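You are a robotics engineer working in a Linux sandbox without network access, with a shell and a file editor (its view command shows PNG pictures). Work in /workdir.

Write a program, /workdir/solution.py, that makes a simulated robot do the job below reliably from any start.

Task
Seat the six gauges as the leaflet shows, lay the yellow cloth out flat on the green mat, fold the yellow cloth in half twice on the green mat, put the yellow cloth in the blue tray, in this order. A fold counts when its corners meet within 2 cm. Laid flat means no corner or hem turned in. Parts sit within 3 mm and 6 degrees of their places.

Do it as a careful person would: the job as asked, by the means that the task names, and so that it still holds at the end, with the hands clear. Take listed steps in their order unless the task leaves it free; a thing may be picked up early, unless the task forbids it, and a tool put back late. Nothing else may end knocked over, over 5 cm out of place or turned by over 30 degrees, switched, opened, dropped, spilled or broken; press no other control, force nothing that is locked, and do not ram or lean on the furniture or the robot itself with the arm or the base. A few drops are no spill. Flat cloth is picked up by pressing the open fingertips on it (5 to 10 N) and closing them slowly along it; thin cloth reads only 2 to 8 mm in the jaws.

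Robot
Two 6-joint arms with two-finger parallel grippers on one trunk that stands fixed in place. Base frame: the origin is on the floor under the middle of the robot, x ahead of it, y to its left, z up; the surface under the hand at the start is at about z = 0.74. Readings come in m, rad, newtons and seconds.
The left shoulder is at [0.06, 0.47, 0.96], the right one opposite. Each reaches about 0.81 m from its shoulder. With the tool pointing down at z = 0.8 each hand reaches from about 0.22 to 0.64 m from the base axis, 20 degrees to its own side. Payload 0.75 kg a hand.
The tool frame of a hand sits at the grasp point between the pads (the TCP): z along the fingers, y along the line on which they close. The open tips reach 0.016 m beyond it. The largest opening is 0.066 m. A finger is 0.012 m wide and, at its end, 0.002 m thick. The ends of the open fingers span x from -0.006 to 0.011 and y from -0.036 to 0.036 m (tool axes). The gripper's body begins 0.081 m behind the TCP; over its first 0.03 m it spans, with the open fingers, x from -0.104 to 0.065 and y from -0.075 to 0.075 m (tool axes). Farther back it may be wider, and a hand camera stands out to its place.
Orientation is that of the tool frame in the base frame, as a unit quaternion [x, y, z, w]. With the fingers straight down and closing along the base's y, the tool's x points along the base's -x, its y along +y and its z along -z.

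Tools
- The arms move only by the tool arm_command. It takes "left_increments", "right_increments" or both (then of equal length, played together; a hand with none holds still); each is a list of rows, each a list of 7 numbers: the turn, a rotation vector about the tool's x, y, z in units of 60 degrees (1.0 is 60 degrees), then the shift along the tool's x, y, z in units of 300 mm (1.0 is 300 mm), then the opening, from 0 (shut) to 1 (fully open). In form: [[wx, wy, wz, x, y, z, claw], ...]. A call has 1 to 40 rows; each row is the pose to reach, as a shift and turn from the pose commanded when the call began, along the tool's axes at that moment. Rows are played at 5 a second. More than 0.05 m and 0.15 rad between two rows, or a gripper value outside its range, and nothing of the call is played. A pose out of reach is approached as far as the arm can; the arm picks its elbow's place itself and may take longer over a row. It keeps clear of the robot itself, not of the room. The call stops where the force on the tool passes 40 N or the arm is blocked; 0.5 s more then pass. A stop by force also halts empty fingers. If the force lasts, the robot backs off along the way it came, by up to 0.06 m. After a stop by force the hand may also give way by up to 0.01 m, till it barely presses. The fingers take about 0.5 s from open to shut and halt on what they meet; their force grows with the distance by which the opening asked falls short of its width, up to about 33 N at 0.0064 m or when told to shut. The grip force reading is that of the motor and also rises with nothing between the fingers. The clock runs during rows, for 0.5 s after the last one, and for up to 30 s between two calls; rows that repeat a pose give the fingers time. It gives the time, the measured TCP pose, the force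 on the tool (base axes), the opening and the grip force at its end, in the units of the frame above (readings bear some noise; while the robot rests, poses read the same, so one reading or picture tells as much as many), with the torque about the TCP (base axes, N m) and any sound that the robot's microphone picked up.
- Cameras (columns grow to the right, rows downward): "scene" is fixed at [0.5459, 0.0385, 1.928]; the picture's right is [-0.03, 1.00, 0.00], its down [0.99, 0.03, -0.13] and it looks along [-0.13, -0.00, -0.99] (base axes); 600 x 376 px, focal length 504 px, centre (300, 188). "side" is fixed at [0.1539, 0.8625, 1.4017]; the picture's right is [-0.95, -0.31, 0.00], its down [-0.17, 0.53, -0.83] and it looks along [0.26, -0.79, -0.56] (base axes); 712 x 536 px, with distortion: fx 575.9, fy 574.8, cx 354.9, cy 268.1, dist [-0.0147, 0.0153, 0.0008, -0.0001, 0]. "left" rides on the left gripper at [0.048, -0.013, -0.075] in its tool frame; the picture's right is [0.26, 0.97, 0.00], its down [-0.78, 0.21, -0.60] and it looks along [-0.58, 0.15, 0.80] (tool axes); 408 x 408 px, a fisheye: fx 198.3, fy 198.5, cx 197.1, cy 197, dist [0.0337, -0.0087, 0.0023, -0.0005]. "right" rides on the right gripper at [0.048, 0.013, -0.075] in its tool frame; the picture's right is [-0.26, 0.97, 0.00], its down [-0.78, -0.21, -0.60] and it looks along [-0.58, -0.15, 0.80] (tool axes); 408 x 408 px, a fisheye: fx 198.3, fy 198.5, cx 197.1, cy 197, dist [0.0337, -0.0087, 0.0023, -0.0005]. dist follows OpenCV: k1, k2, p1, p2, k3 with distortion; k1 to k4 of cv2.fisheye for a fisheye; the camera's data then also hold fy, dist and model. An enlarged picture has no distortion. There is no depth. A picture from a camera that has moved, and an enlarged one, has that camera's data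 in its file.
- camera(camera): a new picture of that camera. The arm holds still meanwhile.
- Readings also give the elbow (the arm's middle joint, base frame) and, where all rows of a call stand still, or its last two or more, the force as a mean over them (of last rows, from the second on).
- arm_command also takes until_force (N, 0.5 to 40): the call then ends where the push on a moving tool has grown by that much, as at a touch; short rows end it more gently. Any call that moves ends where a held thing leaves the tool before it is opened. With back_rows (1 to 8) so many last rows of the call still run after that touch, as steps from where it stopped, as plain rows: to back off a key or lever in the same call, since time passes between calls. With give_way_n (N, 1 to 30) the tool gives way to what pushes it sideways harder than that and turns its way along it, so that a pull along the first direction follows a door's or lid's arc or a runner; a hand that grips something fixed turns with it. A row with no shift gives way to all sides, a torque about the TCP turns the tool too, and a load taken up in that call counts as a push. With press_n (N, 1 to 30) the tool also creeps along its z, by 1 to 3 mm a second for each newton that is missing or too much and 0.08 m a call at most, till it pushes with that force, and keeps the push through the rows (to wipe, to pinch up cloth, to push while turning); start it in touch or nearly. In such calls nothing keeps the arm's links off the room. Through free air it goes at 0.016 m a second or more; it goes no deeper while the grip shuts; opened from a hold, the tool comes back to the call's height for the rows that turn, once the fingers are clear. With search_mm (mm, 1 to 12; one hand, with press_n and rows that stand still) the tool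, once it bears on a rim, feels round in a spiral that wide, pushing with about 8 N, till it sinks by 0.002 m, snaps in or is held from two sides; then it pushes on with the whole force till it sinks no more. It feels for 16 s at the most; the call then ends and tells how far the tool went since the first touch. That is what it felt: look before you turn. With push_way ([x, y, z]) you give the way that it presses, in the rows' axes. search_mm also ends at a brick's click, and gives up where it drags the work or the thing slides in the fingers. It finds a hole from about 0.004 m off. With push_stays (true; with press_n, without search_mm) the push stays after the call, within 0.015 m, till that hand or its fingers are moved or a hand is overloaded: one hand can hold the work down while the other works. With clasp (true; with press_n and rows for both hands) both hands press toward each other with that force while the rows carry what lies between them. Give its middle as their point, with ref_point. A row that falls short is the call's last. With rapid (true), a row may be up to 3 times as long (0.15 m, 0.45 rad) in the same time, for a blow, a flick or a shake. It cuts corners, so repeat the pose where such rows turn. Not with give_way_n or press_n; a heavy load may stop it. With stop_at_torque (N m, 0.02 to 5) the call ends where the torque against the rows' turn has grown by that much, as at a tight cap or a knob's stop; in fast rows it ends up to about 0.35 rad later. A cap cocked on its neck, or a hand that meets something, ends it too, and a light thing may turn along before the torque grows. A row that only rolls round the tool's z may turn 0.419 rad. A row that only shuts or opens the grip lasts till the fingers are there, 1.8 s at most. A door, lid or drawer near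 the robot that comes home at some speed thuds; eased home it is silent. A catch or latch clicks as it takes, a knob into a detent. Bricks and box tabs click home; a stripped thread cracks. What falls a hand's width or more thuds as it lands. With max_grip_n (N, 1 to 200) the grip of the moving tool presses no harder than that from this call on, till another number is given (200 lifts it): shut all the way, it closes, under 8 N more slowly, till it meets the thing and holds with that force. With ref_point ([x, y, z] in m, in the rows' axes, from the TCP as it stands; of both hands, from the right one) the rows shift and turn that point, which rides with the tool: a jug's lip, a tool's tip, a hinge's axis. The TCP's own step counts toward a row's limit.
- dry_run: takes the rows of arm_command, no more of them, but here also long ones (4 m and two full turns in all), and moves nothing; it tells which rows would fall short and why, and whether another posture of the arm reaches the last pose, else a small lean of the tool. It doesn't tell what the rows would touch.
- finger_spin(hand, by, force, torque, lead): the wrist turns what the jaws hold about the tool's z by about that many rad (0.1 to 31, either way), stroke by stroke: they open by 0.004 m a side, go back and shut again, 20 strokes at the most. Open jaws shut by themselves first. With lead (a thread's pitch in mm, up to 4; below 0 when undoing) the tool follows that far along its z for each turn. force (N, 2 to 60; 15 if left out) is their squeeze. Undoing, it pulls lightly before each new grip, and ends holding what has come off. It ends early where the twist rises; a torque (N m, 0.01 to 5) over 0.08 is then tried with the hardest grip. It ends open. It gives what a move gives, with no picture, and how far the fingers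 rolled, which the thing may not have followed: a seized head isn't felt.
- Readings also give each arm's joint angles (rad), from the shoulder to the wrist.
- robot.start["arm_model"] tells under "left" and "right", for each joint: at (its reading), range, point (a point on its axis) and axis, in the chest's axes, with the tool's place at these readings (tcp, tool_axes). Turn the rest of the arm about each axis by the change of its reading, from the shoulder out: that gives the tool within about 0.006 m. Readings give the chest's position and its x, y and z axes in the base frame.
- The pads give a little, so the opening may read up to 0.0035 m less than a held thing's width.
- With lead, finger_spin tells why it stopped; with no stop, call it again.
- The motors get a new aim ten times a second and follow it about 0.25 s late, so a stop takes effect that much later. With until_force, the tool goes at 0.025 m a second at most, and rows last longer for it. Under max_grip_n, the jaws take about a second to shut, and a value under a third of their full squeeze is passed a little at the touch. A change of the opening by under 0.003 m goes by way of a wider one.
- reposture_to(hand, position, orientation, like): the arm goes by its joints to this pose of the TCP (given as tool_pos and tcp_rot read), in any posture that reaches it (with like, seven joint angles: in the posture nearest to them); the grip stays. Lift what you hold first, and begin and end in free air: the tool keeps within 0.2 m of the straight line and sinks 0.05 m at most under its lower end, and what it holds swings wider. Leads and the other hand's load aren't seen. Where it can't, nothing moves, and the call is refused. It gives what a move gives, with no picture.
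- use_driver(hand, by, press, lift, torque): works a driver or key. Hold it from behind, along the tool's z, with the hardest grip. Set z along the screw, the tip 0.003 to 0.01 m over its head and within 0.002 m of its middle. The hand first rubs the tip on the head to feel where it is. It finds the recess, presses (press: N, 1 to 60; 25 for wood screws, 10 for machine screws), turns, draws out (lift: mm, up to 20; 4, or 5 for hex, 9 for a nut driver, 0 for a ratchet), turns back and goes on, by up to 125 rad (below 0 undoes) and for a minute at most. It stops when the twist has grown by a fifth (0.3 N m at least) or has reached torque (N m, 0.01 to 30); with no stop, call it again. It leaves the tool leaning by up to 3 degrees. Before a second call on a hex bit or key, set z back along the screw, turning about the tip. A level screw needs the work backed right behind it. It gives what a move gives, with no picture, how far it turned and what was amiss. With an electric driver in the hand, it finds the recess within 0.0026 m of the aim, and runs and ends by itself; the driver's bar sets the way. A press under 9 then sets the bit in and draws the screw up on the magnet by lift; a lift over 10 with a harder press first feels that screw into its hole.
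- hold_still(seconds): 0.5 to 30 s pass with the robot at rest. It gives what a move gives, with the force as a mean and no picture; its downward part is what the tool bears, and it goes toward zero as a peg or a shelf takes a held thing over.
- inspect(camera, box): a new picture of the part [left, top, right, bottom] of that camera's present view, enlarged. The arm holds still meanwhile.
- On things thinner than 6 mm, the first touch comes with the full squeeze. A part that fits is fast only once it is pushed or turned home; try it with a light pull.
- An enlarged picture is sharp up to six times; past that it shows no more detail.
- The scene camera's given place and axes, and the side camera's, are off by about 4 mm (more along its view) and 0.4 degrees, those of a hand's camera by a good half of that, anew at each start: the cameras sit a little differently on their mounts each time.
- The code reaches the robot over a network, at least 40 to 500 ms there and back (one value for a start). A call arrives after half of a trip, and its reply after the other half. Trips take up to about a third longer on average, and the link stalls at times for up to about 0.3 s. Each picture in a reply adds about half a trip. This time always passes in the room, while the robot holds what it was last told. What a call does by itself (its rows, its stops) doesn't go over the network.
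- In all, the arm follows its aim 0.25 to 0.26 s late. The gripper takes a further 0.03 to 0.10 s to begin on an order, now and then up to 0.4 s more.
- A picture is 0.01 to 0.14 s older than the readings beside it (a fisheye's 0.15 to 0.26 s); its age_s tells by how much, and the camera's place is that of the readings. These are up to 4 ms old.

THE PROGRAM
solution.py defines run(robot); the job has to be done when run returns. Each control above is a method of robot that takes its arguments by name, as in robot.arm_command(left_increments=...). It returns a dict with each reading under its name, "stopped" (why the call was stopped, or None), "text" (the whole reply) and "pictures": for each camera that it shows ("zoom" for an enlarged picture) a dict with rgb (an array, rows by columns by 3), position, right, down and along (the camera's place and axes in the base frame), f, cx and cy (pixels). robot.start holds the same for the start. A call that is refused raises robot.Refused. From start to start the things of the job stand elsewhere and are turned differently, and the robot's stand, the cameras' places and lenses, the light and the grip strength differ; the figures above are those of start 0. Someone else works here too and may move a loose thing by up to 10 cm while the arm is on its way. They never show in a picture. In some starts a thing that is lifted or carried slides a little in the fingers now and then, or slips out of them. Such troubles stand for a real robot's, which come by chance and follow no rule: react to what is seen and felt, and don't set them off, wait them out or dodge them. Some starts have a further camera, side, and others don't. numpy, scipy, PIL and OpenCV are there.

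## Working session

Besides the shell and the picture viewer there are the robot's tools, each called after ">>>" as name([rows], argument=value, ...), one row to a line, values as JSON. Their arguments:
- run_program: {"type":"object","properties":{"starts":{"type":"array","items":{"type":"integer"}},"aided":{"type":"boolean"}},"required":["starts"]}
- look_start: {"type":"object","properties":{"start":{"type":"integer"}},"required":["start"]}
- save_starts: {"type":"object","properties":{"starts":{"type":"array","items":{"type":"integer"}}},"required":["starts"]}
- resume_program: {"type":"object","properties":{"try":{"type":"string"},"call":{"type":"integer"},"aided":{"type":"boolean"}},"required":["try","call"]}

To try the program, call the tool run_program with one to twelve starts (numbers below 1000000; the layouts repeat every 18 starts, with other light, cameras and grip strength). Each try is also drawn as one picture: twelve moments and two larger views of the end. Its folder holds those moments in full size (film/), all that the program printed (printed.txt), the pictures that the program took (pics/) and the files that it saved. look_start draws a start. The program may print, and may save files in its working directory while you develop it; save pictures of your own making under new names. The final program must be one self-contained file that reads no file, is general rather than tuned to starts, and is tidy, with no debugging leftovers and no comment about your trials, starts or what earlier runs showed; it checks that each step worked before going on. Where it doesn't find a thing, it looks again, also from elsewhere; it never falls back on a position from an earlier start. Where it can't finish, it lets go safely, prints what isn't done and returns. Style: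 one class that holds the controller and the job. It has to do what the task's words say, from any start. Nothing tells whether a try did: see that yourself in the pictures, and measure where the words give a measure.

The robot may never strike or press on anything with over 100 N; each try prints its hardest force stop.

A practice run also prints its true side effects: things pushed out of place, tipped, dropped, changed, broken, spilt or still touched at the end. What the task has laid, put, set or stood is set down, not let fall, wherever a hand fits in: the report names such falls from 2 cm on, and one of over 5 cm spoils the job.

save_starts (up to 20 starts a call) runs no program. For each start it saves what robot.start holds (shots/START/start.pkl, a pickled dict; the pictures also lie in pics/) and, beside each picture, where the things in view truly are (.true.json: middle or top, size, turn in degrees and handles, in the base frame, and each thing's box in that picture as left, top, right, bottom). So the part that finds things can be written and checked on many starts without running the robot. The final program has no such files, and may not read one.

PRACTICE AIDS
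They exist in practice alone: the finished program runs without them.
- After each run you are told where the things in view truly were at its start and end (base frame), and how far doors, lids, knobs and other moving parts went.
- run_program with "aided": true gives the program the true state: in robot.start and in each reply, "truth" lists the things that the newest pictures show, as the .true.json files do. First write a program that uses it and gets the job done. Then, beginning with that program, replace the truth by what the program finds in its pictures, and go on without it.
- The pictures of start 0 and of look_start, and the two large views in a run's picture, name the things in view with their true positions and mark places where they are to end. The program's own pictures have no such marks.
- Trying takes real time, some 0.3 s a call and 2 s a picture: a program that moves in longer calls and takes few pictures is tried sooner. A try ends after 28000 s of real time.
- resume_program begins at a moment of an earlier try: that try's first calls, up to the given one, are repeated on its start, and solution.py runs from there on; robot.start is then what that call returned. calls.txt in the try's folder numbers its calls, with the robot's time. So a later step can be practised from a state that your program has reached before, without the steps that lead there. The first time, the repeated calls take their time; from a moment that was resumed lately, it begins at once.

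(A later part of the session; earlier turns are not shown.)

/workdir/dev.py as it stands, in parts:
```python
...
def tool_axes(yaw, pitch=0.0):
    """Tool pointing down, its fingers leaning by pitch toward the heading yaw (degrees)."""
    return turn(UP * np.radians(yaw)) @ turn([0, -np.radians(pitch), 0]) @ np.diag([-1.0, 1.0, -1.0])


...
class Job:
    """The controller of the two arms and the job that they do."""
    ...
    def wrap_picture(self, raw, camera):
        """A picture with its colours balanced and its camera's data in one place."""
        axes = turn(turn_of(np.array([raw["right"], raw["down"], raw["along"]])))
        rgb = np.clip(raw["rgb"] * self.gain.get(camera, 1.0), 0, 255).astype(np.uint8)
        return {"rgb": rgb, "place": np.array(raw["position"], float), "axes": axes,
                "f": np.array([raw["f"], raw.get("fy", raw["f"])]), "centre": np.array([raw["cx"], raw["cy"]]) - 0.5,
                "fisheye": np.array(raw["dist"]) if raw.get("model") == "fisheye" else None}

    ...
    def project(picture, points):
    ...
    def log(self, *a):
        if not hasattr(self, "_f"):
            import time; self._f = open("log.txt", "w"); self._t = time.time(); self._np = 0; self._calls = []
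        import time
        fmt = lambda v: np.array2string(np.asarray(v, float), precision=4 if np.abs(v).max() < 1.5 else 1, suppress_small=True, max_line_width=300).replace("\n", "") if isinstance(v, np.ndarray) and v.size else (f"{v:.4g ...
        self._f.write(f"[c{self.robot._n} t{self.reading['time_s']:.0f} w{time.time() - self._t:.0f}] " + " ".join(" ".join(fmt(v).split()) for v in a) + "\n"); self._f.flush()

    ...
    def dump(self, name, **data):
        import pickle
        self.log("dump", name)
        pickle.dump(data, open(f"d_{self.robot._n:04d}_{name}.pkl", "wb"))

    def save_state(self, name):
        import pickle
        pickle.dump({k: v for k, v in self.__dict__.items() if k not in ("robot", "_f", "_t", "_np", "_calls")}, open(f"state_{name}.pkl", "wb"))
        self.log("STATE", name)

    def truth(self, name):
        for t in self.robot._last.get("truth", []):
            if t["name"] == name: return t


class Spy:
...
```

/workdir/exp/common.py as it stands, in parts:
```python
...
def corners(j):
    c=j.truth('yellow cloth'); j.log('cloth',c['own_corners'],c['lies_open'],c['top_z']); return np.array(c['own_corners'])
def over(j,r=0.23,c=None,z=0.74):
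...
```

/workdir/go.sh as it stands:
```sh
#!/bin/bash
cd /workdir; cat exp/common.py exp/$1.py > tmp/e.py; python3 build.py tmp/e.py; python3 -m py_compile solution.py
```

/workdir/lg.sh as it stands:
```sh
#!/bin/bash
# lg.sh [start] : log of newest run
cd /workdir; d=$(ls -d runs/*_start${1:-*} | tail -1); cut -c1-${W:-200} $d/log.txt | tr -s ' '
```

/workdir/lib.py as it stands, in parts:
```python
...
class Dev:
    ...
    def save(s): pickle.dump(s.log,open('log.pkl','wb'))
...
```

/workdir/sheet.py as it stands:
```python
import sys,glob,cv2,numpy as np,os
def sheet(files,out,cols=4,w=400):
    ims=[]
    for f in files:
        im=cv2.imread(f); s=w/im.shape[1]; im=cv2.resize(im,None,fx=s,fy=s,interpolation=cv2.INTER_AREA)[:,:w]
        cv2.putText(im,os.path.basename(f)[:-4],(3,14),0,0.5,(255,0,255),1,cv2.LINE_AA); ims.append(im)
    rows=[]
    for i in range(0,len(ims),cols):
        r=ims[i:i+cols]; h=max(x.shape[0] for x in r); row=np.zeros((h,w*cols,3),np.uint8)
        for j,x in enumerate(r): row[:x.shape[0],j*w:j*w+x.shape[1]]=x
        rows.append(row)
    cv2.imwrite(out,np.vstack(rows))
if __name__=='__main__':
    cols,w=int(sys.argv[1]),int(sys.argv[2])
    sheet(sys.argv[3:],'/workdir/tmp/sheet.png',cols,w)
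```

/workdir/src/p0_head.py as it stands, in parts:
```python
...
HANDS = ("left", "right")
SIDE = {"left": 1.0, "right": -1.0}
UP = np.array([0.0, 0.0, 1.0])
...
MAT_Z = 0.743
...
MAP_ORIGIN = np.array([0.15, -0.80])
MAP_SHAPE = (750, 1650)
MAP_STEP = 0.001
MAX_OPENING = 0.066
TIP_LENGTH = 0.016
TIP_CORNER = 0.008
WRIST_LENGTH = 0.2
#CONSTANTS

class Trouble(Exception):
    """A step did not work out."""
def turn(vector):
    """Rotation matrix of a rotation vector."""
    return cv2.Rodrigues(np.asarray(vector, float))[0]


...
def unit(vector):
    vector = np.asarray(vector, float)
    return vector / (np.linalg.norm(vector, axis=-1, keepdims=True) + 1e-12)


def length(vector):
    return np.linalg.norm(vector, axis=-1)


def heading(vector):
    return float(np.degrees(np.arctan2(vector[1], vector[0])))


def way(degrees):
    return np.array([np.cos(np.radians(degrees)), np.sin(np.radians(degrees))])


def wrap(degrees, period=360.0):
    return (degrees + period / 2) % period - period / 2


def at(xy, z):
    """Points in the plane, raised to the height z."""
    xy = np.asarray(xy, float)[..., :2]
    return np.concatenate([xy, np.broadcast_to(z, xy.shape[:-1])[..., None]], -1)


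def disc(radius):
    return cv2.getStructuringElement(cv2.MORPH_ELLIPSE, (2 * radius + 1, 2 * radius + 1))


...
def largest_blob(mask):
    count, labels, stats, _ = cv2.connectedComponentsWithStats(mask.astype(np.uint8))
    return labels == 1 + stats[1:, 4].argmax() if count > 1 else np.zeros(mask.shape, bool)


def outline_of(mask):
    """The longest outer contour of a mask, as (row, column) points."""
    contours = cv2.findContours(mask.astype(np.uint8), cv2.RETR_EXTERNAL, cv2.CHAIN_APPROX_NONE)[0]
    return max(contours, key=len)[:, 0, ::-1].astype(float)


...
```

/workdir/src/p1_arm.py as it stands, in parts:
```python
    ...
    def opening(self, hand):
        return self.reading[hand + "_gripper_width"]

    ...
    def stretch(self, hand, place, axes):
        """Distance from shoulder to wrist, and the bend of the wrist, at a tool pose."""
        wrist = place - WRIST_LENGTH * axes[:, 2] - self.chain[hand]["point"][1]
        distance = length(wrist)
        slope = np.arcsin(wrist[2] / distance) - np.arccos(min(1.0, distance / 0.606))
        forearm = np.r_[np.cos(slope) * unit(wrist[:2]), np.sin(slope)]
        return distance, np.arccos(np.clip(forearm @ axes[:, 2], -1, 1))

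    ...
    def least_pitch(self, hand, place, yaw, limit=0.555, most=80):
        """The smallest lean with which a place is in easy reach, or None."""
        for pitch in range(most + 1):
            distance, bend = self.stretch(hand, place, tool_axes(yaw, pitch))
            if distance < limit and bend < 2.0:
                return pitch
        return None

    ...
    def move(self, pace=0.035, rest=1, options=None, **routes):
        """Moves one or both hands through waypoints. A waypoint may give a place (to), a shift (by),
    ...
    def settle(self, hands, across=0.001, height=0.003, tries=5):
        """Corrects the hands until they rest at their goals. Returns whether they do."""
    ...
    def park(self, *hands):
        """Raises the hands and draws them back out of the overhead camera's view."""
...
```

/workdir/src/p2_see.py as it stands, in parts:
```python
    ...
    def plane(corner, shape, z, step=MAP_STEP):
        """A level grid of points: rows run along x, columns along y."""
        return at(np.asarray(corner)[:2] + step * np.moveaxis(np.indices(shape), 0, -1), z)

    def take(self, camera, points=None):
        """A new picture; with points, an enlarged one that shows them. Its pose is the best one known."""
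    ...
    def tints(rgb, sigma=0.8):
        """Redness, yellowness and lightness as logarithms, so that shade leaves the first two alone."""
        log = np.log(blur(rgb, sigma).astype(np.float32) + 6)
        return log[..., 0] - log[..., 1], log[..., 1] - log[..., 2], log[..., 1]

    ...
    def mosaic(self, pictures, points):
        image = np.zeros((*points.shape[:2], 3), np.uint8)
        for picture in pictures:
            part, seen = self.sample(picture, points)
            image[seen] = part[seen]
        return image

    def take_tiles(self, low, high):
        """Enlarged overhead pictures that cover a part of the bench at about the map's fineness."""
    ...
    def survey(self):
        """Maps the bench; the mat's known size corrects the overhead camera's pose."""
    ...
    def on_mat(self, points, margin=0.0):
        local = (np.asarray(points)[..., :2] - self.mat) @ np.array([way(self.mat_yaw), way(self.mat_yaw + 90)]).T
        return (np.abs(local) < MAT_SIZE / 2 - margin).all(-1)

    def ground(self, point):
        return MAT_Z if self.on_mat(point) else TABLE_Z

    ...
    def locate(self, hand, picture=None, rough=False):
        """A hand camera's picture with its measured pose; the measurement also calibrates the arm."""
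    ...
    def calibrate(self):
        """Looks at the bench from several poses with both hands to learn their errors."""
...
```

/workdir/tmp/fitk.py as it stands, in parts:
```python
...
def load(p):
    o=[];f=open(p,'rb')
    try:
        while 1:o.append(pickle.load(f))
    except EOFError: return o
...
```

View /workdir/tmp/sheet.png

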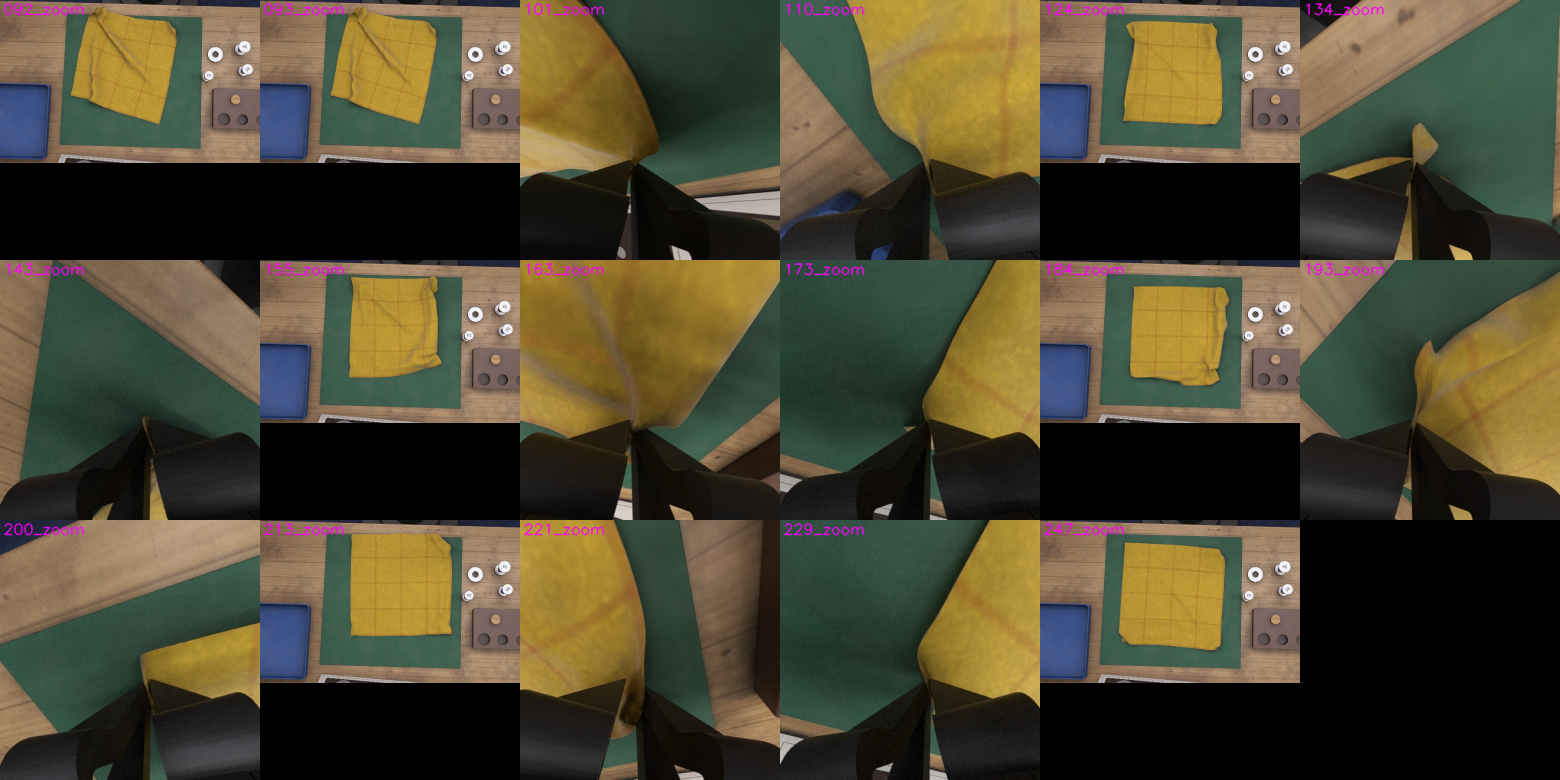

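```bash
cd /workdir && python3 - <<'E'
from PIL import Image
import numpy as np
ims=[Image.open(f'runs/018_start0/pics/{n}_zoom.png').crop((130,0,500,350)) for n in (124,155,184,213,247)]
W=Image.new('RGB',(370*5,350))
for i,im in enumerate(ims): W.paste(im,(370*i,0))
W.save('tmp/sheet.png')
E
W=230 ./lg.sh | sed -n '/c43 t198/,/STATE c1/p;/c120 /,/\] d /p'
```

```text
[c43 t198 w127] RES 1 right S2 0.06 0.025 yaw 43.83 w 0.0018 32.9
[c44 t202 w135] mv 15 l:[0.484,0.081,1.074] e[1.7,-2.4,-0.8] F[-1,-1,-6] w2.5 g6.9 r:[0.485,-0.139,1.073] e[1.1,3.6,-2.8] F[-19,-14,-11] w1.8 g33.5
[c45 t203 w137] mv 2 l:[0.483,0.084,1.075] e[0.3,-4.0,0.2] F[18,-17,7] w2.5 g6.8 r:[0.485,-0.141,1.072] e[0.9,5.8,-4.0] F[22,21,10] w1.8 g32.5
[c46 t204 w140] mv 2 l:[0.48,0.085,1.075] e[-2.7,-6.1,0.5] F[-12,7,-10] w2.5 g7.4 r:[0.483,-0.142,1.073] e[-1.4,8.6,-2.9] F[-20,-12,-13] w1.8 g33.0
[c47 t206 w142] mv 2 l:[0.477,0.087,1.075] e[-5.2,-8.8,0.4] F[-16,9,-10] w2.5 g7.4 r:[0.482,-0.142,1.07] e[-2.4,12.5,-5.8] F[19,23,7] w1.8 g33.2
[c47 t206 w142] d 0.2257
[c48 t208 w148] mv 9 l:[0.586,0.086,1.06] e[-2.0,-2.9,-1.6] F[-1,-2,5] w2.5 g7.3 r:[0.589,-0.145,1.056] e[-0.4,3.4,-7.1] F[-10,-5,-1] w1.8 g32.8
[c49 t214 w160] mv 25 l:[0.302,0.078,0.773] e[-1.7,-2.6,4.6] F[9,-19,-6] w2.5 g7.6 r:[0.299,-0.141,0.771] e[-4.3,1.4,2.9] F[10,20,-7] w1.8 g33.0
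[c50 t216 w163] mv 2 l:[0.301,0.082,0.771] e[-2.9,0.8,2.6] F[8,-14,-6] w32.5 g0.0 r:[0.299,-0.144,0.77] e[-4.2,-1.8,2.1] F[8,13,-6] w32.9 g0.1
[c51 t217 w165] mv 3 l:[0.301,0.081,0.828] e[-2.2,0.5,0.2] F[0,0,-7] w32.5 g0.0 r:[0.301,-0.145,0.826] e[-2.2,-3.3,-1.6] F[-2,-1,-11] w32.9 g0.0
[c52 t220 w167] mv 12 l:[0.152,0.22,1.06] e[1.6,-0.4,0.1] F[4,-10,2] w32.5 g0.1 r:[0.153,-0.219,1.06] e[3.5,1.2,-0.1] F[5,13,5] w32.9 g0.0
[c52 t220 w167] STATE c1
[c120 t360 w397] mv 15 l:[0.373,0.076,1.078] e[6.6,-3.9,1.7] F[2,-2,-6] w8.3 g32.9 r:[0.373,-0.136,1.076] e[4.6,3.7,-0.2] F[-1,0,-10] w1.9 g32.7
[c121 t361 w399] mv 2 l:[0.372,0.079,1.079] e[5.0,-4.9,3.2] F[-7,8,-7] w8.3 g32.9 r:[0.373,-0.139,1.077] e[4.2,4.0,0.8] F[20,21,12] w1.9 g33.3
[c122 t362 w401] mv 2 l:[0.372,0.083,1.08] e[5.4,-4.8,4.3] F[-7,10,-5] w8.3 g33.1 r:[0.372,-0.143,1.078] e[3.6,4.1,1.9] F[18,21,11] w1.9 g32.8
[c123 t363 w403] mv 2 l:[0.372,0.087,1.079] e[5.1,-4.5,3.1] F[-15,17,-12] w8.3 g32.7 r:[0.373,-0.147,1.078] e[4.3,3.9,1.8] F[16,21,10] w1.9 g33.0
[c124 t364 w405] mv 2 l:[0.373,0.091,1.077] e[6.1,-4.8,1.1] F[16,-21,9] w8.3 g33.0 r:[0.374,-0.152,1.078] e[5.5,3.8,2.1] F[18,21,11] w1.9 g33.3
[c125 t366 w407] mv 2 l:[0.373,0.095,1.08] e[5.6,-4.9,3.5] F[-12,12,-12] w8.3 g33.3 r:[0.374,-0.156,1.079] e[5.4,3.6,2.5] F[7,8,0] w1.9 g33.1
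[c126 t367 w409] mv 2 l:[0.373,0.098,1.08] e[5.9,-4.8,4.0] F[-15,17,-11] w8.3 g32.7 r:[0.374,-0.159,1.079] e[5.7,4.0,2.8] F[16,18,9] w1.9 g33.0
[c127 t368 w410] mv 2 l:[0.374,0.101,1.08] e[6.3,-6.1,3.5] F[-11,12,-9] w8.3 g32.9 r:[0.374,-0.163,1.078] e[5.1,4.3,2.1] F[17,20,10] w1.9 g33.1
[c128 t369 w412] mv 2 l:[0.373,0.103,1.079] e[4.7,-8.0,2.9] F[-11,10,-9] w8.3 g33.3 r:[0.373,-0.165,1.079] e[4.1,5.9,2.6] F[17,22,11] w1.9 g33.0
[c129 t370 w414] mv 2 l:[0.371,0.104,1.079] e[2.7,-10.1,2.8] F[-11,6,-9] w8.3 g32.8 r:[0.371,-0.167,1.079] e[2.1,8.5,3.0] F[17,25,10] w1.9 g33.5
[c129 t370 w414] d 0.2764
```

View /workdir/tmp/sheet.png

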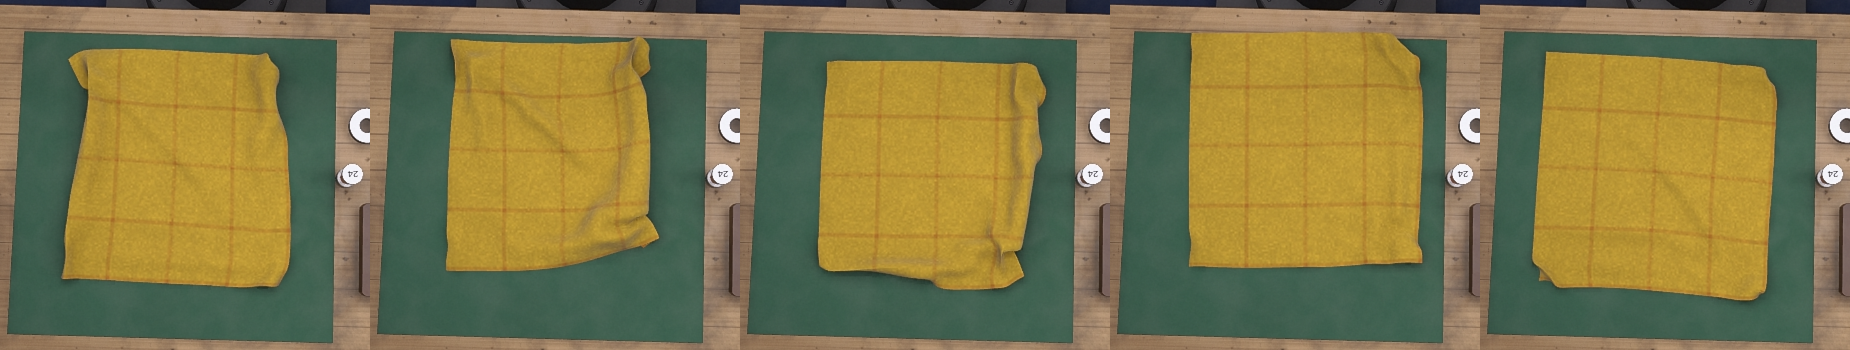

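```bash
cd /workdir && ls runs/009_start0/pics/*zoom.png | tail -8; python3 sheet.py 2 700 $(ls runs/009_start0/pics/*zoom.png | tail -8 | head -8 | python3 -c "
import sys,json
L=[l.strip() for l in sys.stdin if json.load(open(l.strip().replace('.png','.json')))['position'][1]>0.5]
print(' '.join(L[:2]))"); grep -n "mv" runs/009_start0/log.txt | sed -n 6,8p | cut -c1-150
```

```text
runs/009_start0/pics/004_zoom.png
runs/009_start0/pics/005_zoom.png
runs/009_start0/pics/006_zoom.png
runs/009_start0/pics/007_zoom.png
runs/009_start0/pics/024_zoom.png
runs/009_start0/pics/026_zoom.png
runs/009_start0/pics/041_zoom.png
runs/009_start0/pics/043_zoom.png
19:[c20 t24 w24] mv 9 l:[0.468,0.09,0.952] e[1.1,1.1,1.9] F[-21,20,-6] w66.0 g0.0
20:[c22 t28 w27] mv 14 l:[0.469,0.09,0.946] e[2.2,0.3,-3.7] F[14,-13,4] w66.0 g0.1
21:[c24 t32 w30] mv 14 l:[0.151,0.222,1.06] e[1.0,1.9,-0.1] F[3,-9,3] w66.0 g0.0
```

View /workdir/tmp/sheet.png

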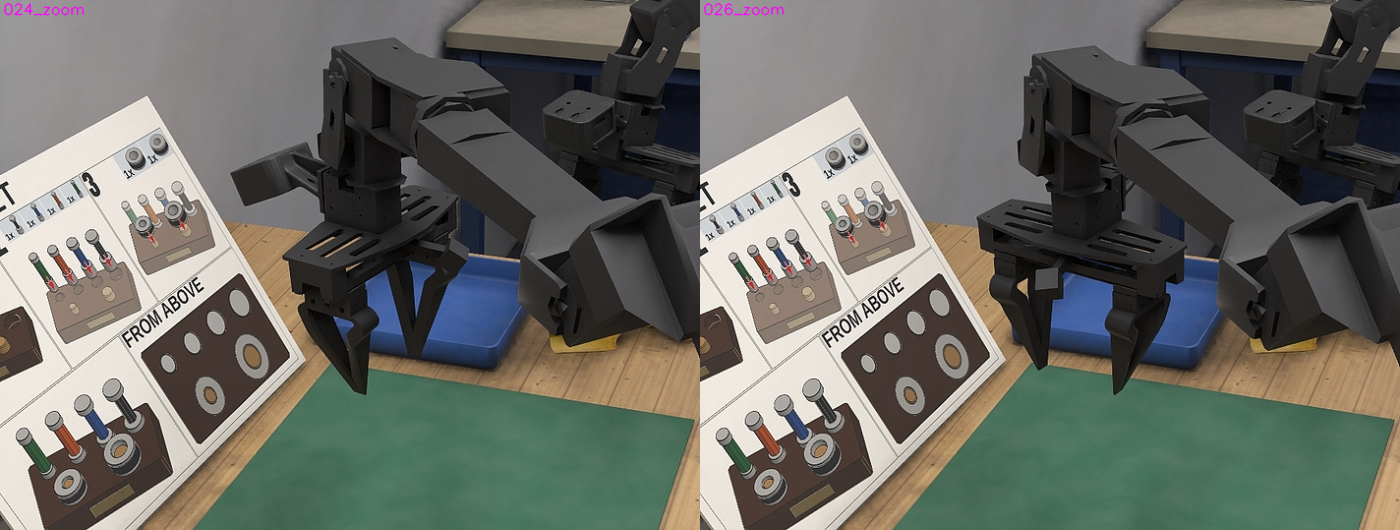

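```bash
cd /workdir && cat > tmp/ov.py <<'E'
import sys; sys.path.insert(0,'/workdir')
from dev import *
import json
from PIL import Image
out=[]
for n,yaw,p in (('024',-15,[0.468,0.09,0.952]),('026',-105,[0.469,0.09,0.946])):
    d=json.load(open(f'runs/009_start0/pics/{n}_zoom.json')); d['rgb']=np.array(Image.open(f'runs/009_start0/pics/{n}_zoom.png').convert('RGB'))
    j=Job.__new__(Job); j.gain={}; pic=j.wrap_picture(d,'side'); A=tool_axes(yaw,0)
    im=cv2.resize(np.clip(255*(pic['rgb']/255.)**0.55,0,255).astype(np.uint8),None,fx=2,fy=2,interpolation=cv2.INTER_CUBIC)
    def ring(x0,x1,y0,y1,z,c):
        P=np.array([[x0,y0,z],[x1,y0,z],[x1,y1,z],[x0,y1,z]])@A.T+p
        cv2.polylines(im,[((j.project(pic,P)+.5)*2).astype(np.int32)],True,c,1)
    for s in(-1,1):
        ring(-.004,.008,s*.033,s*.035,.016,(255,0,0)); ring(-.008,.012,s*.033,s*.046,-.012,(255,0,0)); ring(-.014,.018,s*.033,s*.061,-.045,(255,0,0))
    ring(-.035,.035,-.075,.075,-.081,(0,255,0)); ring(-.035,.035,-.075,.075,-.11,(0,255,0)); ring(.035,.065,-.03,.005,-.075,(0,255,255)); ring(-.104,-.05,-.025,.025,-.11,(255,255,0))
    out.append(im[200:720,380:900])
Image.fromarray(np.hstack(out)).resize((1560,780)).save('tmp/sheet.png')
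E
python3 tmp/ov.py
```

```text
(no output)
```

View /workdir/tmp/sheet.png

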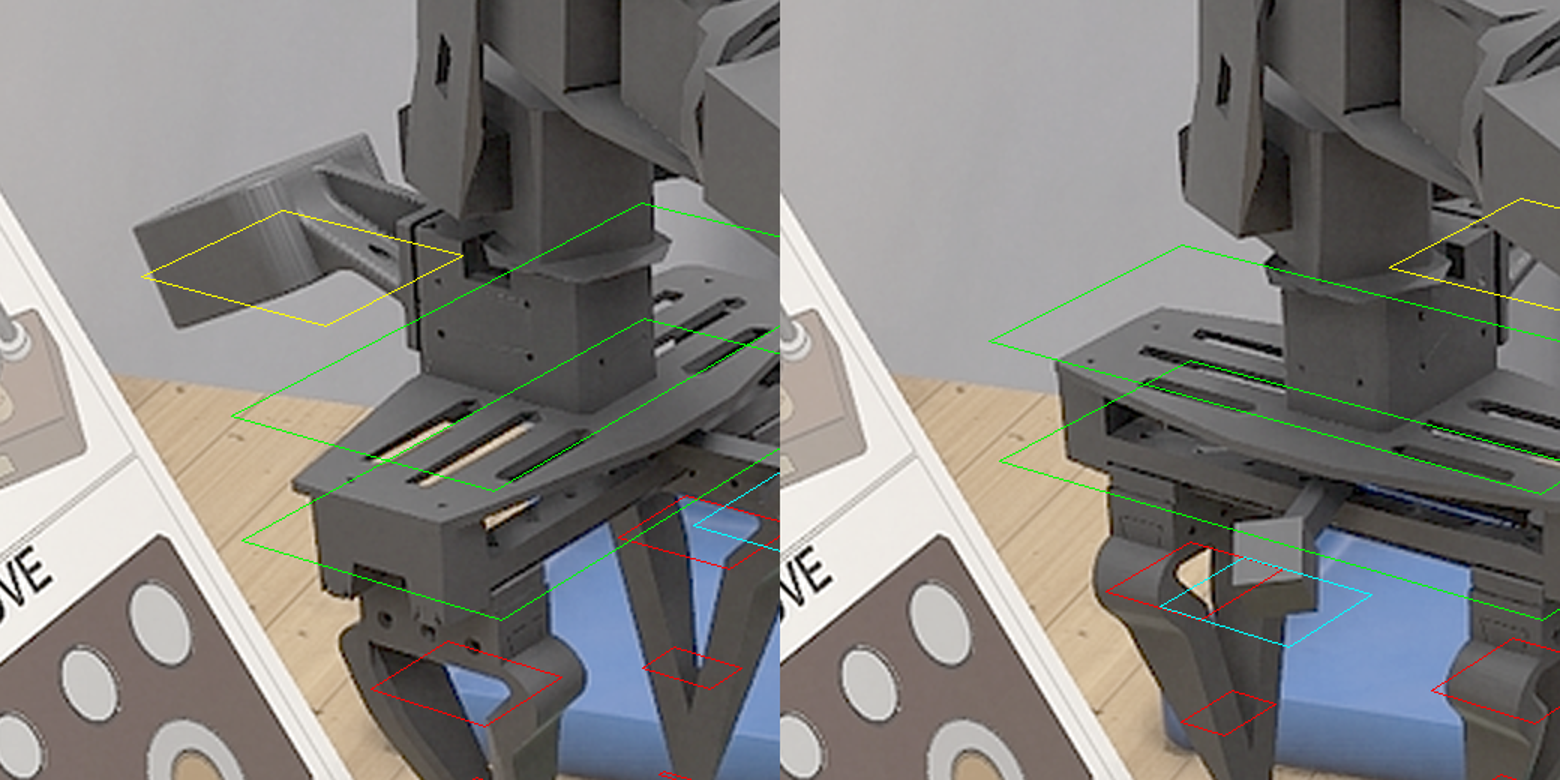

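```bash
cd /workdir && cat > src/p3_room.py <<'E'
    # ---------------------------------------------------------------- keeping clear

    @staticmethod
    def gripper_shape(opening):
        """Points on the gripper's outside, in tool axes."""
        def block(x, y, z, counts):
            return list(itertools.product(*(np.linspace(*span, count) for span, count in zip((x, y, z), counts))))

        points = (block((-0.035, 0.035), (-0.075, 0.075), (-0.072, -0.105), (5, 9, 2))
                  + block((0.03, 0.062), (-0.025, 0.025), (-0.066, -0.09), (3, 4, 2))
                  + block((-0.11, -0.03), (-0.025, 0.025), (-0.095, -0.14), (5, 3, 2))
                  + block((-0.035, 0.035), (-0.035, 0.035), (-0.12, -0.22), (3, 3, 4)))
        for z in np.linspace(TIP_LENGTH, -0.065, 9):
            flare = min(1.0, (TIP_LENGTH - z) / 0.061)
            for side in (-1, 1):
                points += block((-0.005 - 0.018 * flare, 0.009 + 0.018 * flare),
                                (side * opening / 2, side * (opening / 2 + 0.003 + 0.027 * flare)), (z, z), (4, 3, 1))
        return np.array(points)

    def clearance(self, place, axes, opening, things):
        """The least gap between the gripper and things, each given as (middle, half size, radius, top)."""
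        points = place + self.gripper_shape(opening) @ axes.T
        least = 1.0
        for middle, half, radius, top in things:
            local = np.abs(points[:, :2] - middle[:2]) - half
            beside = length(np.maximum(local, 0)) + np.minimum(local.max(1), 0) - radius
            above = points[:, 2] - top
            least = min(least, np.where((beside > 0) & (above > 0), np.hypot(beside, above), np.maximum(beside, above)).min())
        return least

    def hand_gap(self, poses):
        """The least gap between the two grippers at these poses."""
        one, other = (place + self.gripper_shape(0.05)[::2] @ axes.T for place, axes in poses)
        return length(one[:, None] - other).min()

    def leaning(self, hand, place, yaw, least=0):
        """A tool orientation that leans only as far as reach demands and keeps the heading yaw."""
        bearing = self.bearing(hand, place)
        pitch = self.least_pitch(hand, np.asarray(place) + UP * 0.012, bearing, most=100)
        if pitch is None:
            raise Trouble(f"the {hand} hand cannot reach {np.round(place, 2)}")
        roll = np.clip(wrap(yaw - bearing), -120, 120)
        return tool_axes(bearing, max(pitch, least)) @ turn([0, 0, -np.radians(roll)])

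    @staticmethod
    def tips_to(point, axes, **more):
        """A waypoint that brings the fingertips, rather than the grasp point, to a point."""
        return {"to": np.asarray(point) - axes @ TIPS, "axes": axes, **more}

    def tips(self, hand):
        place, axes = self.goal[hand]
        return place + axes @ TIPS

E
cat > src/p5_cloth.py <<'E'
#BEGIN CONSTANTS
CLOTH_SIDE = 0.30
PINCH_OPENING = 0.05
HELD_CLOTH = 0.0009
#END CONSTANTS
    # ---------------------------------------------------------------- seeing the cloth

    def cloth_mask(self, image, points):
        red, yellow, light = self.tints(image)
        sure = (yellow > 0.6) & (red > 0.05) & (red < 0.45) & (light > 3.3)
        likely = sure | (self.on_mat(points, 0.006) & (red > -0.1) & (yellow > 0.2))
        sure = largest_blob(cv2.morphologyEx(sure.astype(np.uint8), cv2.MORPH_OPEN, disc(2)))
        labels = ndimage.label(cv2.morphologyEx(likely.astype(np.uint8), cv2.MORPH_OPEN, disc(1)))[0]
        return ndimage.binary_fill_holes(np.isin(labels, labels[sure]) & (labels > 0))

    def look_at_cloth(self):
        """The cloth from above, with both hands out of the way."""
        self.park(*HANDS)
        frame = self.take("scene")
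        points = self.plane(MAP_ORIGIN, np.array(MAP_SHAPE) // 3, MAT_Z, 3 * MAP_STEP)
        near = np.abs(points[..., :2] - self.mat - [-0.03, -0.15]) < [0.26, 0.5]
        mask = self.cloth_mask(self.mosaic([frame], points) * near.all(-1, keepdims=True), points)
        if mask.sum() * (3 * MAP_STEP) ** 2 < 0.004:
            raise Trouble("the yellow cloth is not in view")
        low, high = points[mask][:, :2].min(0) - 0.03, points[mask][:, :2].max(0) + 0.03
        points = self.plane(low, ((high - low) / MAP_STEP).astype(int), MAT_Z + 0.002)
        tiles = self.take_tiles(low + 0.02, high - 0.02)
        image = self.mosaic([frame] + tiles, points)
        cloth = {"image": image, "origin": low, "mask": self.cloth_mask(image, points)}
        cloth["outline"] = low + MAP_STEP * outline_of(cloth["mask"])
        cloth["middle"] = points[cloth["mask"]][:, :2].mean(0)
        cloth["area"] = cloth["mask"].sum() * MAP_STEP ** 2
        self.dump("cloth", cloth=cloth, truth=self.truth("yellow cloth"), mat=self.mat)  #dbg
        return cloth

    # ---------------------------------------------------------------- handling the cloth

    def plan_pinch(self, hand, point, across, things):
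        """The best way to pinch at a point, closing along one of the headings across: its cost and pose."""
        bearing, best = self.bearing(hand, point), (np.inf, None, None)
        for yaw in bearing + np.arange(-100, 101, 5):
            pitch = self.least_pitch(hand, at(point, MAT_Z + 0.015), yaw, most=42)
            if pitch is None:
                continue
            skew = min(abs(wrap(yaw + 90 - wanted, 180)) + extra for wanted, extra in across)
            cost = skew + 0.3 * pitch + 0.03 * abs(yaw - bearing) + max(0, pitch - 35)
            if cost < best[0]:
                pose = self.tips_to(at(point, self.ground(point)), tool_axes(yaw, pitch))
                if (self.stretch(hand, pose["to"], pose["axes"])[0] > 0.28
                        and self.clearance(pose["to"], pose["axes"], PINCH_OPENING, things) > 0.006):
                    best = cost, yaw, pose
        return best

    def press_down(self, hand, force):
        self.move(rest=0, options={"press_n": force, "push_way": (-UP @ self.goal[hand][1]).tolist()}, **{hand: {"rows": 5}})

    def lift_off(self, hand, height):
        """Lifts a hand after pressing, which has shifted the motors' aim by an unknown depth."""
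        self.move(pace=0.012, **{hand: {"by": UP * height}})
        place, axes = self.aim[hand]
        self.aim[hand] = place + UP * (self.pose(hand)[0] - self.goal[hand][0]), axes

    def reach_over(self, hand, place, axes, claw):
        """Brings a hand down to a pose from above."""
        now, now_axes = self.goal[hand]
        route = [{"to": at(now, max(now[2], 0.88)), "claw": claw}] if now[2] < 0.88 and length((place - now)[:2]) > 0.05 else []
        if length((place - now)[:2]) > 0.05:
            route.append({"to": at(place, max(place[2], 0.89)), "axes": axes, "claw": claw})
        self.move(**{hand: route + [{"to": place, "axes": axes, "claw": claw}]})

    def pinch(self, hand, pose, opening=PINCH_OPENING, lift=0.025):
        """Presses the open fingertips on the cloth and closes them slowly. Returns whether they hold it."""
        self.reach_over(hand, pose["to"] + UP * 0.035, pose["axes"], opening / MAX_OPENING)
        self.locate(hand)
        self.settle([hand], 0.0025, 0.01, 2)
        self.move(pace=0.012, **{hand: {"to": pose["to"] + UP * 0.005}})
        self.press_down(hand, 6)
        if not self.move(rest=0, **{hand: {"claw": 0, "rows": 3}}):
            self.move(rest=0, **{hand: {"claw": 0}})
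        self.lift_off(hand, lift)
        self.log("PINCH", hand, self.opening(hand), self.reading[hand + "_finger_force"])  #dbg
        return self.holds_cloth(hand)

    def holds_cloth(self, hand):
        return self.opening(hand) > HELD_CLOTH

    def let_go(self, *hands):
        self.move(rest=1, **{hand: {"claw": 0.5} for hand in hands})
        self.move(pace=0.02, rest=0, **{hand: {"by": UP * 0.06} for hand in hands})

    def trail(self, hand, yaw):
        """Lets the cloth hang from one hand, then draws it out across the mat toward that hand's side."""
        side, route = SIDE[hand], []
        end = 0.15 if hand == "left" else 0.2
        for y, z, x in ((None, 0.95, None), (None, 1.17, None), (-0.14, 1.17, -0.05), (-0.13, 1.08, -0.05),
                        (-0.03, 0.92, -0.05), (0.08, 0.8, -0.06), (end, 0.765, -0.07)):
            point = self.tips(hand) if y is None else self.mat + [x, y * side]
            point = at(point, z)
            while self.least_pitch(hand, point + UP * 0.012, self.bearing(hand, point), most=85) is None:
                point[:2] -= 0.01 * way(self.bearing(hand, point))
            route.append(self.tips_to(point, self.leaning(hand, point, yaw)))
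        self.move(pace=0.035, rest=3, **{hand: route[:3]})
        self.move(pace=0.03, **{hand: route[3:]})
        self.let_go(hand)

    def abreast(self, points, span, yaws):
        """Routes for both hands, side by side, whose middle passes through points."""
        routes = {hand: [] for hand in HANDS}
        for hand, point in itertools.product(HANDS, points):
            point = point + np.array([0, SIDE[hand] * span / 2, 0])
            routes[hand].append(self.tips_to(point, self.leaning(hand, point, yaws[hand])))
        return routes

    def tauten(self, middle, span, yaws):
        """Parts the hands until the cloth between them is taut. Returns the span at which it just is."""
        def measured():
            left, right = (place + axes @ TIPS for place, axes in map(self.pose, HANDS))
            return left[1] - right[1]

        spans = [measured()]
        while span < CLOTH_SIDE + 0.02:
            span += 0.01
            self.move(**self.abreast([middle], span, yaws))
            spans.append(measured())
            if len(spans) > 2 and spans[-1] - spans[-2] < 0.005 and span - spans[-1] > 0.012:
                return spans[-1]
        return None

E
python3 - <<'E'
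s=open('/workdir/src/p0_head.py').read()
s=s.replace("TIP_CORNER = 0.008\n","TIP_CORNER = 0.008\nTIPS = np.array([0.002, 0.0, TIP_LENGTH])\n")
open('/workdir/src/p0_head.py','w').write(s)
s=open('/workdir/src/p2_see.py').read()
if not s.endswith("\n\n"): open('/workdir/src/p2_see.py','a').write("\n")
E
tail -c 100 src/p1_arm.py | od -c | tail -3
cat > exp/e10.py <<'E'
def true_corners(j,cloth):
    t=j.truth('yellow cloth'); k=np.array(t['own_corners']); out=[]
    O=cloth['outline']
    for i,c in enumerate(k):
        d=length(O-c[:2]); n=d.argmin()
        if d[n]<0.008 and c[2]<0.765:
            a,b=unit(O[(n+22)%len(O)]-O[n]),unit(O[(n-22)%len(O)]-O[n])
            inside=cloth['mask'][tuple(np.clip(((O[n]+0.01*unit(a+b)-cloth['origin'])/MAP_STEP).astype(int),0,np.array(cloth['mask'].shape)-1))]
            if a@b>-0.6 and inside: out.append(dict(i=i,at=O[n],inward=heading(a+b)))
    j.log('cloth',k,t['lies_open'],'area',cloth['area']/0.09,'seen',[c['i'] for c in out])
    return out,k
def lay(j,far,span,yaws,rng):
    m=j.mat; sx=1 if far else -1
    start=rng.choice([0.16,0.19]); pace=rng.choice([0.02,0.035,0.048]); shape=rng.integers(3); slack=rng.choice([0,0.008])
    y=np.clip(0,m[1]-0.035,m[1]+0.02)
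    X=lambda u,z: np.array([m[0]-0.025+sx*u,y,z])
    prof=[((0.01,0.99),(0.08,0.89),(0.19,0.79),(0.25,0.76)),((0.0,1.02),(0.12,0.95),(0.22,0.85),(0.27,0.78)),((0.0,1.0),(0.03,0.9),(0.10,0.79),(0.17,0.76))][shape]
    j.log('LAY far',far,'start',start,'pace',pace,'shape',shape,'slack',slack,'span',span,yaws['left'],yaws['right'])
    j.move(pace=0.03,rest=3,**j.abreast([X(-start,1.06)],span-slack,yaws))
    j.move(pace=pace,rest=1,**j.abreast([X(u-start,z) for u,z in prof]+[X(0.135,0.752)],span-slack,yaws))
    j.let_go(*HANDS)
def run(robot):
    j=Job(Spy(robot)); j.log('go'); j.survey(); j.calibrate(); m=j.mat; rng=np.random.default_rng(int(robot.start['left_tool_pos'][0]*1e5))
    things=[(m+[0.125,-0.335],np.array([0.104,0.104]),0,0.772),(m+[0.075,0.335],np.array([0.056,0.104]),0,0.83)]
    held=(); nlay=0
    for n in range(11):
      try:
        cloth=j.look_at_cloth(); C,k=true_corners(j,cloth); j.save_state(f'n{n}')
        best=None
        for a,b in itertools.permutations(C,2):
            d=a['at']-b['at']
            if (a['i']-b['i'])%2==0 or length(d)<0.12 or d[1]<-0.05: continue
            P={}; cost=0
            for h,c in zip(HANDS,(a,b)):
                p=c['at']+0.017*way(c['inward']); e=[c['inward']+45,c['inward']-45]; e.sort(key=lambda v:abs(wrap(v-heading(d),180)))
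                P[h]=j.plan_pinch(h,p,[(e[1],0),(c['inward']+90,5),(e[0],10)],things); cost+=P[h][0]
            cost+=200*((a['i'] in held)+(b['i'] in held))+abs(wrap(heading(d)-90))
            if np.isfinite(cost) and j.hand_gap([(P[h][2]['to'],P[h][2]['axes']) for h in HANDS])>0.025 and (best is None or cost<best[0]): best=cost,a,b,P
        if best:
            _,a,b,P=best; j.log('TWO',a['i'],b['i'],[round(wrap(P[h][1]-c['inward'],180)) for h,c in zip(HANDS,(a,b))])
            if not j.pinch('left',P['left'][2]): j.let_go('left'); continue
            if not j.pinch('right',P['right'][2]): j.let_go(*HANDS); continue
            edge=heading(a['at']-b['at'])-90; yaws={h:P[h][1]-edge for h in HANDS}
            far=cloth['area']>0.06 and (a['at']+b['at'])[0]/2>cloth['middle'][0]
            c=at(m+[-0.1 if far else 0.02,0],1.06); mid=(j.tips('left')+j.tips('right'))/2
            j.move(pace=0.03,**j.abreast([at((mid+c)/2,0.92),c],0.2,yaws))
            span=j.tauten(c,0.2,yaws) or 0.27
            lay(j,far,span,yaws,rng); held=(a['i'],b['i']); nlay+=1
            if nlay>=6: break
        else:
            opts=[(c['at']+0.017*way(c['inward']),c['inward']+90,0 if c['i'] not in held else 50) for c in C]
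            O=cloth['outline']
            for t in range(0,360,45):
                p=O[(O@way(t)).argmax()]; opts.append((p-0.012*way(t),t,200+rng.uniform(0,50)))
            plans=[(j.plan_pinch(h,p,[(t,0)],things),h,x,i) for i,(p,t,x) in enumerate(opts) for h in HANDS]
            (cost,yaw,pose),h,x,i=min(plans,key=lambda v:0.3*v[0][0]+v[2]); j.log('ONE',h,C[i]['i'] if i<len(C) else None,cost)
            held=(C[i]['i'],) if i<len(C) else ()
            if not j.pinch(h,pose): j.let_go(h); continue
            j.trail(h,yaw)
      except Trouble as e:
        j.log('TROUBLE',e); j.let_go(*HANDS)
    cloth=j.look_at_cloth(); true_corners(j,cloth); j.save_state('end')
E
./go.sh e10; cat > cl.py <<'E'
"""cl.py RUN [cols] [w]: sheet of the cloth views of a run, one row a start"""
import sys,glob,pickle,numpy as np,cv2
from PIL import Image
w=int(sys.argv[2]) if len(sys.argv)>2 else 150
rows=[]
for d in sorted(glob.glob(f'/workdir/runs/{sys.argv[1]}*')):
    r=[]
    for f in sorted(glob.glob(d+'/d_*_cloth.pkl')):
        D=pickle.load(open(f,'rb')); c=D['cloth']; im=c['image'].copy()
        if D['truth']:
            for k in D['truth']['own_corners']: cv2.circle(im,tuple(((np.array(k[:2])-c['origin'])[::-1]*1000).astype(int).tolist()),9,(255,0,255),2)
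        T=np.full((440,440,3),60,np.uint8); im=im[:440,:440]; T[:im.shape[0],:im.shape[1]]=im
        T=cv2.resize(T,(w,w),interpolation=cv2.INTER_AREA); cv2.putText(T,d.split('start')[1]+':'+f.split('_')[-2].lstrip('0'),(2,w-4),0,0.4,(255,255,255),1); r.append(T)
    if r: rows.append(r)
n=int(sys.argv[3]) if len(sys.argv)>3 else max(map(len,rows))
rows=[r[i:i+n] for r in rows for i in range(0,len(r),n)]
Image.fromarray(np.vstack([np.hstack(r+[np.zeros((w,w,3),np.uint8)]*(n-len(r))) for r in rows])).save('/workdir/tmp/sheet.png')
E
```

```text
0000120       r   e   s   t   =   0   ,       *   *   r   o   u   t   e
0000140   s   )  \n  \n
0000144
```

>>> run_program(starts=[1,2,4,5], aided=true)

```text
start 1: the program ran to its end; ended at 463 s after 227 calls; force stops 2, the hardest at 40 N; side effects: none; picture: runs/019_start1/film.png
truly, at the start (base frame, m): green plug gauge middle [0.341, 0.231, 0.778], turned -74.0 degrees; orange plug gauge middle [0.33, 0.326, 0.778], turned -102.0 degrees; blue plug gauge middle [0.43, 0.564, 0.778], turned 67.0 degrees; black plug gauge middle [0.47, 0.445, 0.778], turned -1.0 degrees; small ring gauge middle [0.372, 0.417, 0.748], turned -155.0 degrees; large ring gauge middle [0.526, 0.507, 0.75], turned 5.0 degrees; yellow cloth middle [0.414, -0.378, 0.759], its own corners [[0.354, -0.329, 0.765], [0.393, -0.428, 0.742], [0.354, -0.422, 0.741], [0.449, -0.274, 0.741]], 19% lying open; green mat top [0.511, 0.02, 0.743], turned 90.0 degrees; cloth tray top [0.636, -0.315, 0.744], turned -90.0 degrees; gauge stand middle [0.586, 0.355, 0.762], turned -90.0 degrees
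truly, at the end (base frame, m): green plug gauge middle [0.341, 0.231, 0.778], turned -74.0 degrees; orange plug gauge middle [0.33, 0.326, 0.778], turned -102.0 degrees; blue plug gauge middle [0.43, 0.564, 0.778], turned 67.0 degrees; black plug gauge middle [0.47, 0.445, 0.778], turned -1.0 degrees; small ring gauge middle [0.372, 0.417, 0.748], turned -155.0 degrees; large ring gauge middle [0.526, 0.507, 0.75], turned 5.0 degrees; yellow cloth middle [0.397, -0.003, 0.757], its own corners [[0.448, 0.177, 0.744], [0.459, 0.009, 0.753], [0.318, -0.134, 0.747], [0.462, -0.084, 0.745]], 40% lying open; green mat top [0.511, 0.02, 0.743], turned 90.0 degrees; cloth tray top [0.636, -0.315, 0.744], turned -90.0 degrees

start 2: the program ran to its end; ended at 391 s after 195 calls; force stops 0; side effects: none; picture: runs/019_start2/film.png
truly, at the start (base frame, m): green plug gauge middle [0.304, 0.08, 0.778], turned -22.0 degrees; orange plug gauge middle [0.355, 0.314, 0.778], turned -51.0 degrees; blue plug gauge middle [0.424, 0.256, 0.778], turned -6.0 degrees; black plug gauge middle [0.32, 0.217, 0.778], turned -40.0 degrees; small ring gauge middle [0.415, 0.347, 0.748], turned -18.0 degrees; large ring gauge middle [0.379, 0.111, 0.75], turned 79.0 degrees; yellow cloth middle [0.389, -0.525, 0.76], its own corners [[0.323, -0.467, 0.767], [0.364, -0.608, 0.742], [0.347, -0.574, 0.783], [0.394, -0.398, 0.741]], 23% lying open; green mat top [0.461, -0.13, 0.743], turned 90.0 degrees; cloth tray top [0.586, -0.465, 0.744], turned -90.0 degrees; gauge stand middle [0.536, 0.205, 0.762], turned -90.0 degrees; blue tray middle [0.586, -0.465, 0.755], turned -90.0 degrees
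truly, at the end (base frame, m): green plug gauge middle [0.304, 0.08, 0.778], turned -23.0 degrees; orange plug gauge middle [0.355, 0.314, 0.778], turned -51.0 degrees; blue plug gauge middle [0.424, 0.256, 0.778], turned -6.0 degrees; black plug gauge middle [0.32, 0.217, 0.778], turned -40.0 degrees; small ring gauge middle [0.415, 0.347, 0.748], turned -18.0 degrees; large ring gauge middle [0.379, 0.111, 0.75], turned 79.0 degrees; yellow cloth middle [0.395, -0.142, 0.754], its own corners [[0.462, -0.095, 0.766], [0.384, -0.035, 0.744], [0.508, -0.092, 0.749], [0.398, -0.342, 0.755]], 49% lying open; green mat top [0.461, -0.13, 0.743], turned 90.0 degrees; cloth tray top [0.586, -0.465, 0.744], turned -90.0 degrees

start 4: the program ran to its end; ended at 352 s after 177 calls; force stops 0; side effects: none; picture: runs/019_start4/film.png
truly, at the start (base frame, m): green plug gauge middle [0.548, 0.408, 0.778], turned 90.0 degrees; orange plug gauge middle [0.392, 0.222, 0.778], turned 108.0 degrees; blue plug gauge middle [0.465, 0.452, 0.778], turned -143.0 degrees; black plug gauge middle [0.409, 0.29, 0.778], turned 135.0 degrees; small ring gauge middle [0.524, 0.318, 0.748], turned 100.0 degrees; large ring gauge middle [0.52, 0.236, 0.75], turned 157.0 degrees; yellow cloth middle [0.467, -0.405, 0.766], its own corners [[0.39, -0.392, 0.777], [0.471, -0.473, 0.742], [0.438, -0.471, 0.764], [0.486, -0.292, 0.741]], 19% lying open; green mat top [0.561, -0.03, 0.743], turned 90.0 degrees; cloth tray top [0.686, -0.365, 0.744], turned -90.0 degrees
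truly, at the end (base frame, m): green plug gauge middle [0.548, 0.408, 0.778], turned 90.0 degrees; orange plug gauge middle [0.392, 0.222, 0.778], turned 108.0 degrees; blue plug gauge middle [0.465, 0.452, 0.778], turned -143.0 degrees; black plug gauge middle [0.409, 0.29, 0.778], turned 135.0 degrees; small ring gauge middle [0.524, 0.318, 0.748], turned 100.0 degrees; large ring gauge middle [0.52, 0.236, 0.75], turned 157.0 degrees; yellow cloth middle [0.502, -0.056, 0.762], its own corners [[0.488, 0.138, 0.756], [0.543, -0.101, 0.767], [0.503, -0.186, 0.75], [0.485, -0.015, 0.744]], 32% lying open; green mat top [0.561, -0.03, 0.743], turned 90.0 degrees; cloth tray top [0.686, -0.365, 0.744], turned -90.0 degrees

start 5: the program ran to its end; ended at 248 s after 141 calls; force stops 5, the hardest at 41 N; side effects: none; picture: runs/019_start5/film.png
truly, at the start (base frame, m): green plug gauge middle [0.396, 0.424, 0.778], turned -175.0 degrees; orange plug gauge middle [0.29, 0.345, 0.778], turned 66.0 degrees; blue plug gauge middle [0.466, 0.57, 0.778], turned 43.0 degrees; black plug gauge middle [0.312, 0.459, 0.778], turned 74.0 degrees; small ring gauge middle [0.324, 0.541, 0.748], turned 170.0 degrees; large ring gauge middle [0.391, 0.348, 0.75], turned -123.0 degrees; yellow cloth middle [0.32, -0.278, 0.762], its own corners [[0.28, -0.208, 0.763], [0.29, -0.348, 0.742], [0.268, -0.312, 0.785], [0.363, -0.171, 0.741]], 21% lying open; green mat top [0.461, 0.07, 0.743], turned 90.0 degrees; cloth tray top [0.586, -0.265, 0.744], turned -90.0 degrees; gauge stand middle [0.536, 0.405, 0.762], turned -90.0 degrees; blue tray middle [0.586, -0.265, 0.755], turned -90.0 degrees; knurled spindle nut middle [0.506, 0.64, 0.749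], turned -90.0 degrees
truly, at the end (base frame, m): green plug gauge middle [0.396, 0.424, 0.778], turned -175.0 degrees; orange plug gauge middle [0.29, 0.345, 0.778], turned 66.0 degrees; blue plug gauge middle [0.466, 0.57, 0.778], turned 43.0 degrees; black plug gauge middle [0.312, 0.459, 0.778], turned 74.0 degrees; small ring gauge middle [0.324, 0.541, 0.748], turned 170.0 degrees; large ring gauge middle [0.391, 0.348, 0.75], turned -123.0 degrees; yellow cloth middle [0.449, 0.004, 0.758], its own corners [[0.464, 0.118, 0.744], [0.372, 0.083, 0.749], [0.378, -0.077, 0.744], [0.394, -0.031, 0.747]], 33% lying open; green mat top [0.461, 0.07, 0.743], turned 90.0 degrees; cloth tray top [0.586, -0.265, 0.744], turned -90.0 degrees
```

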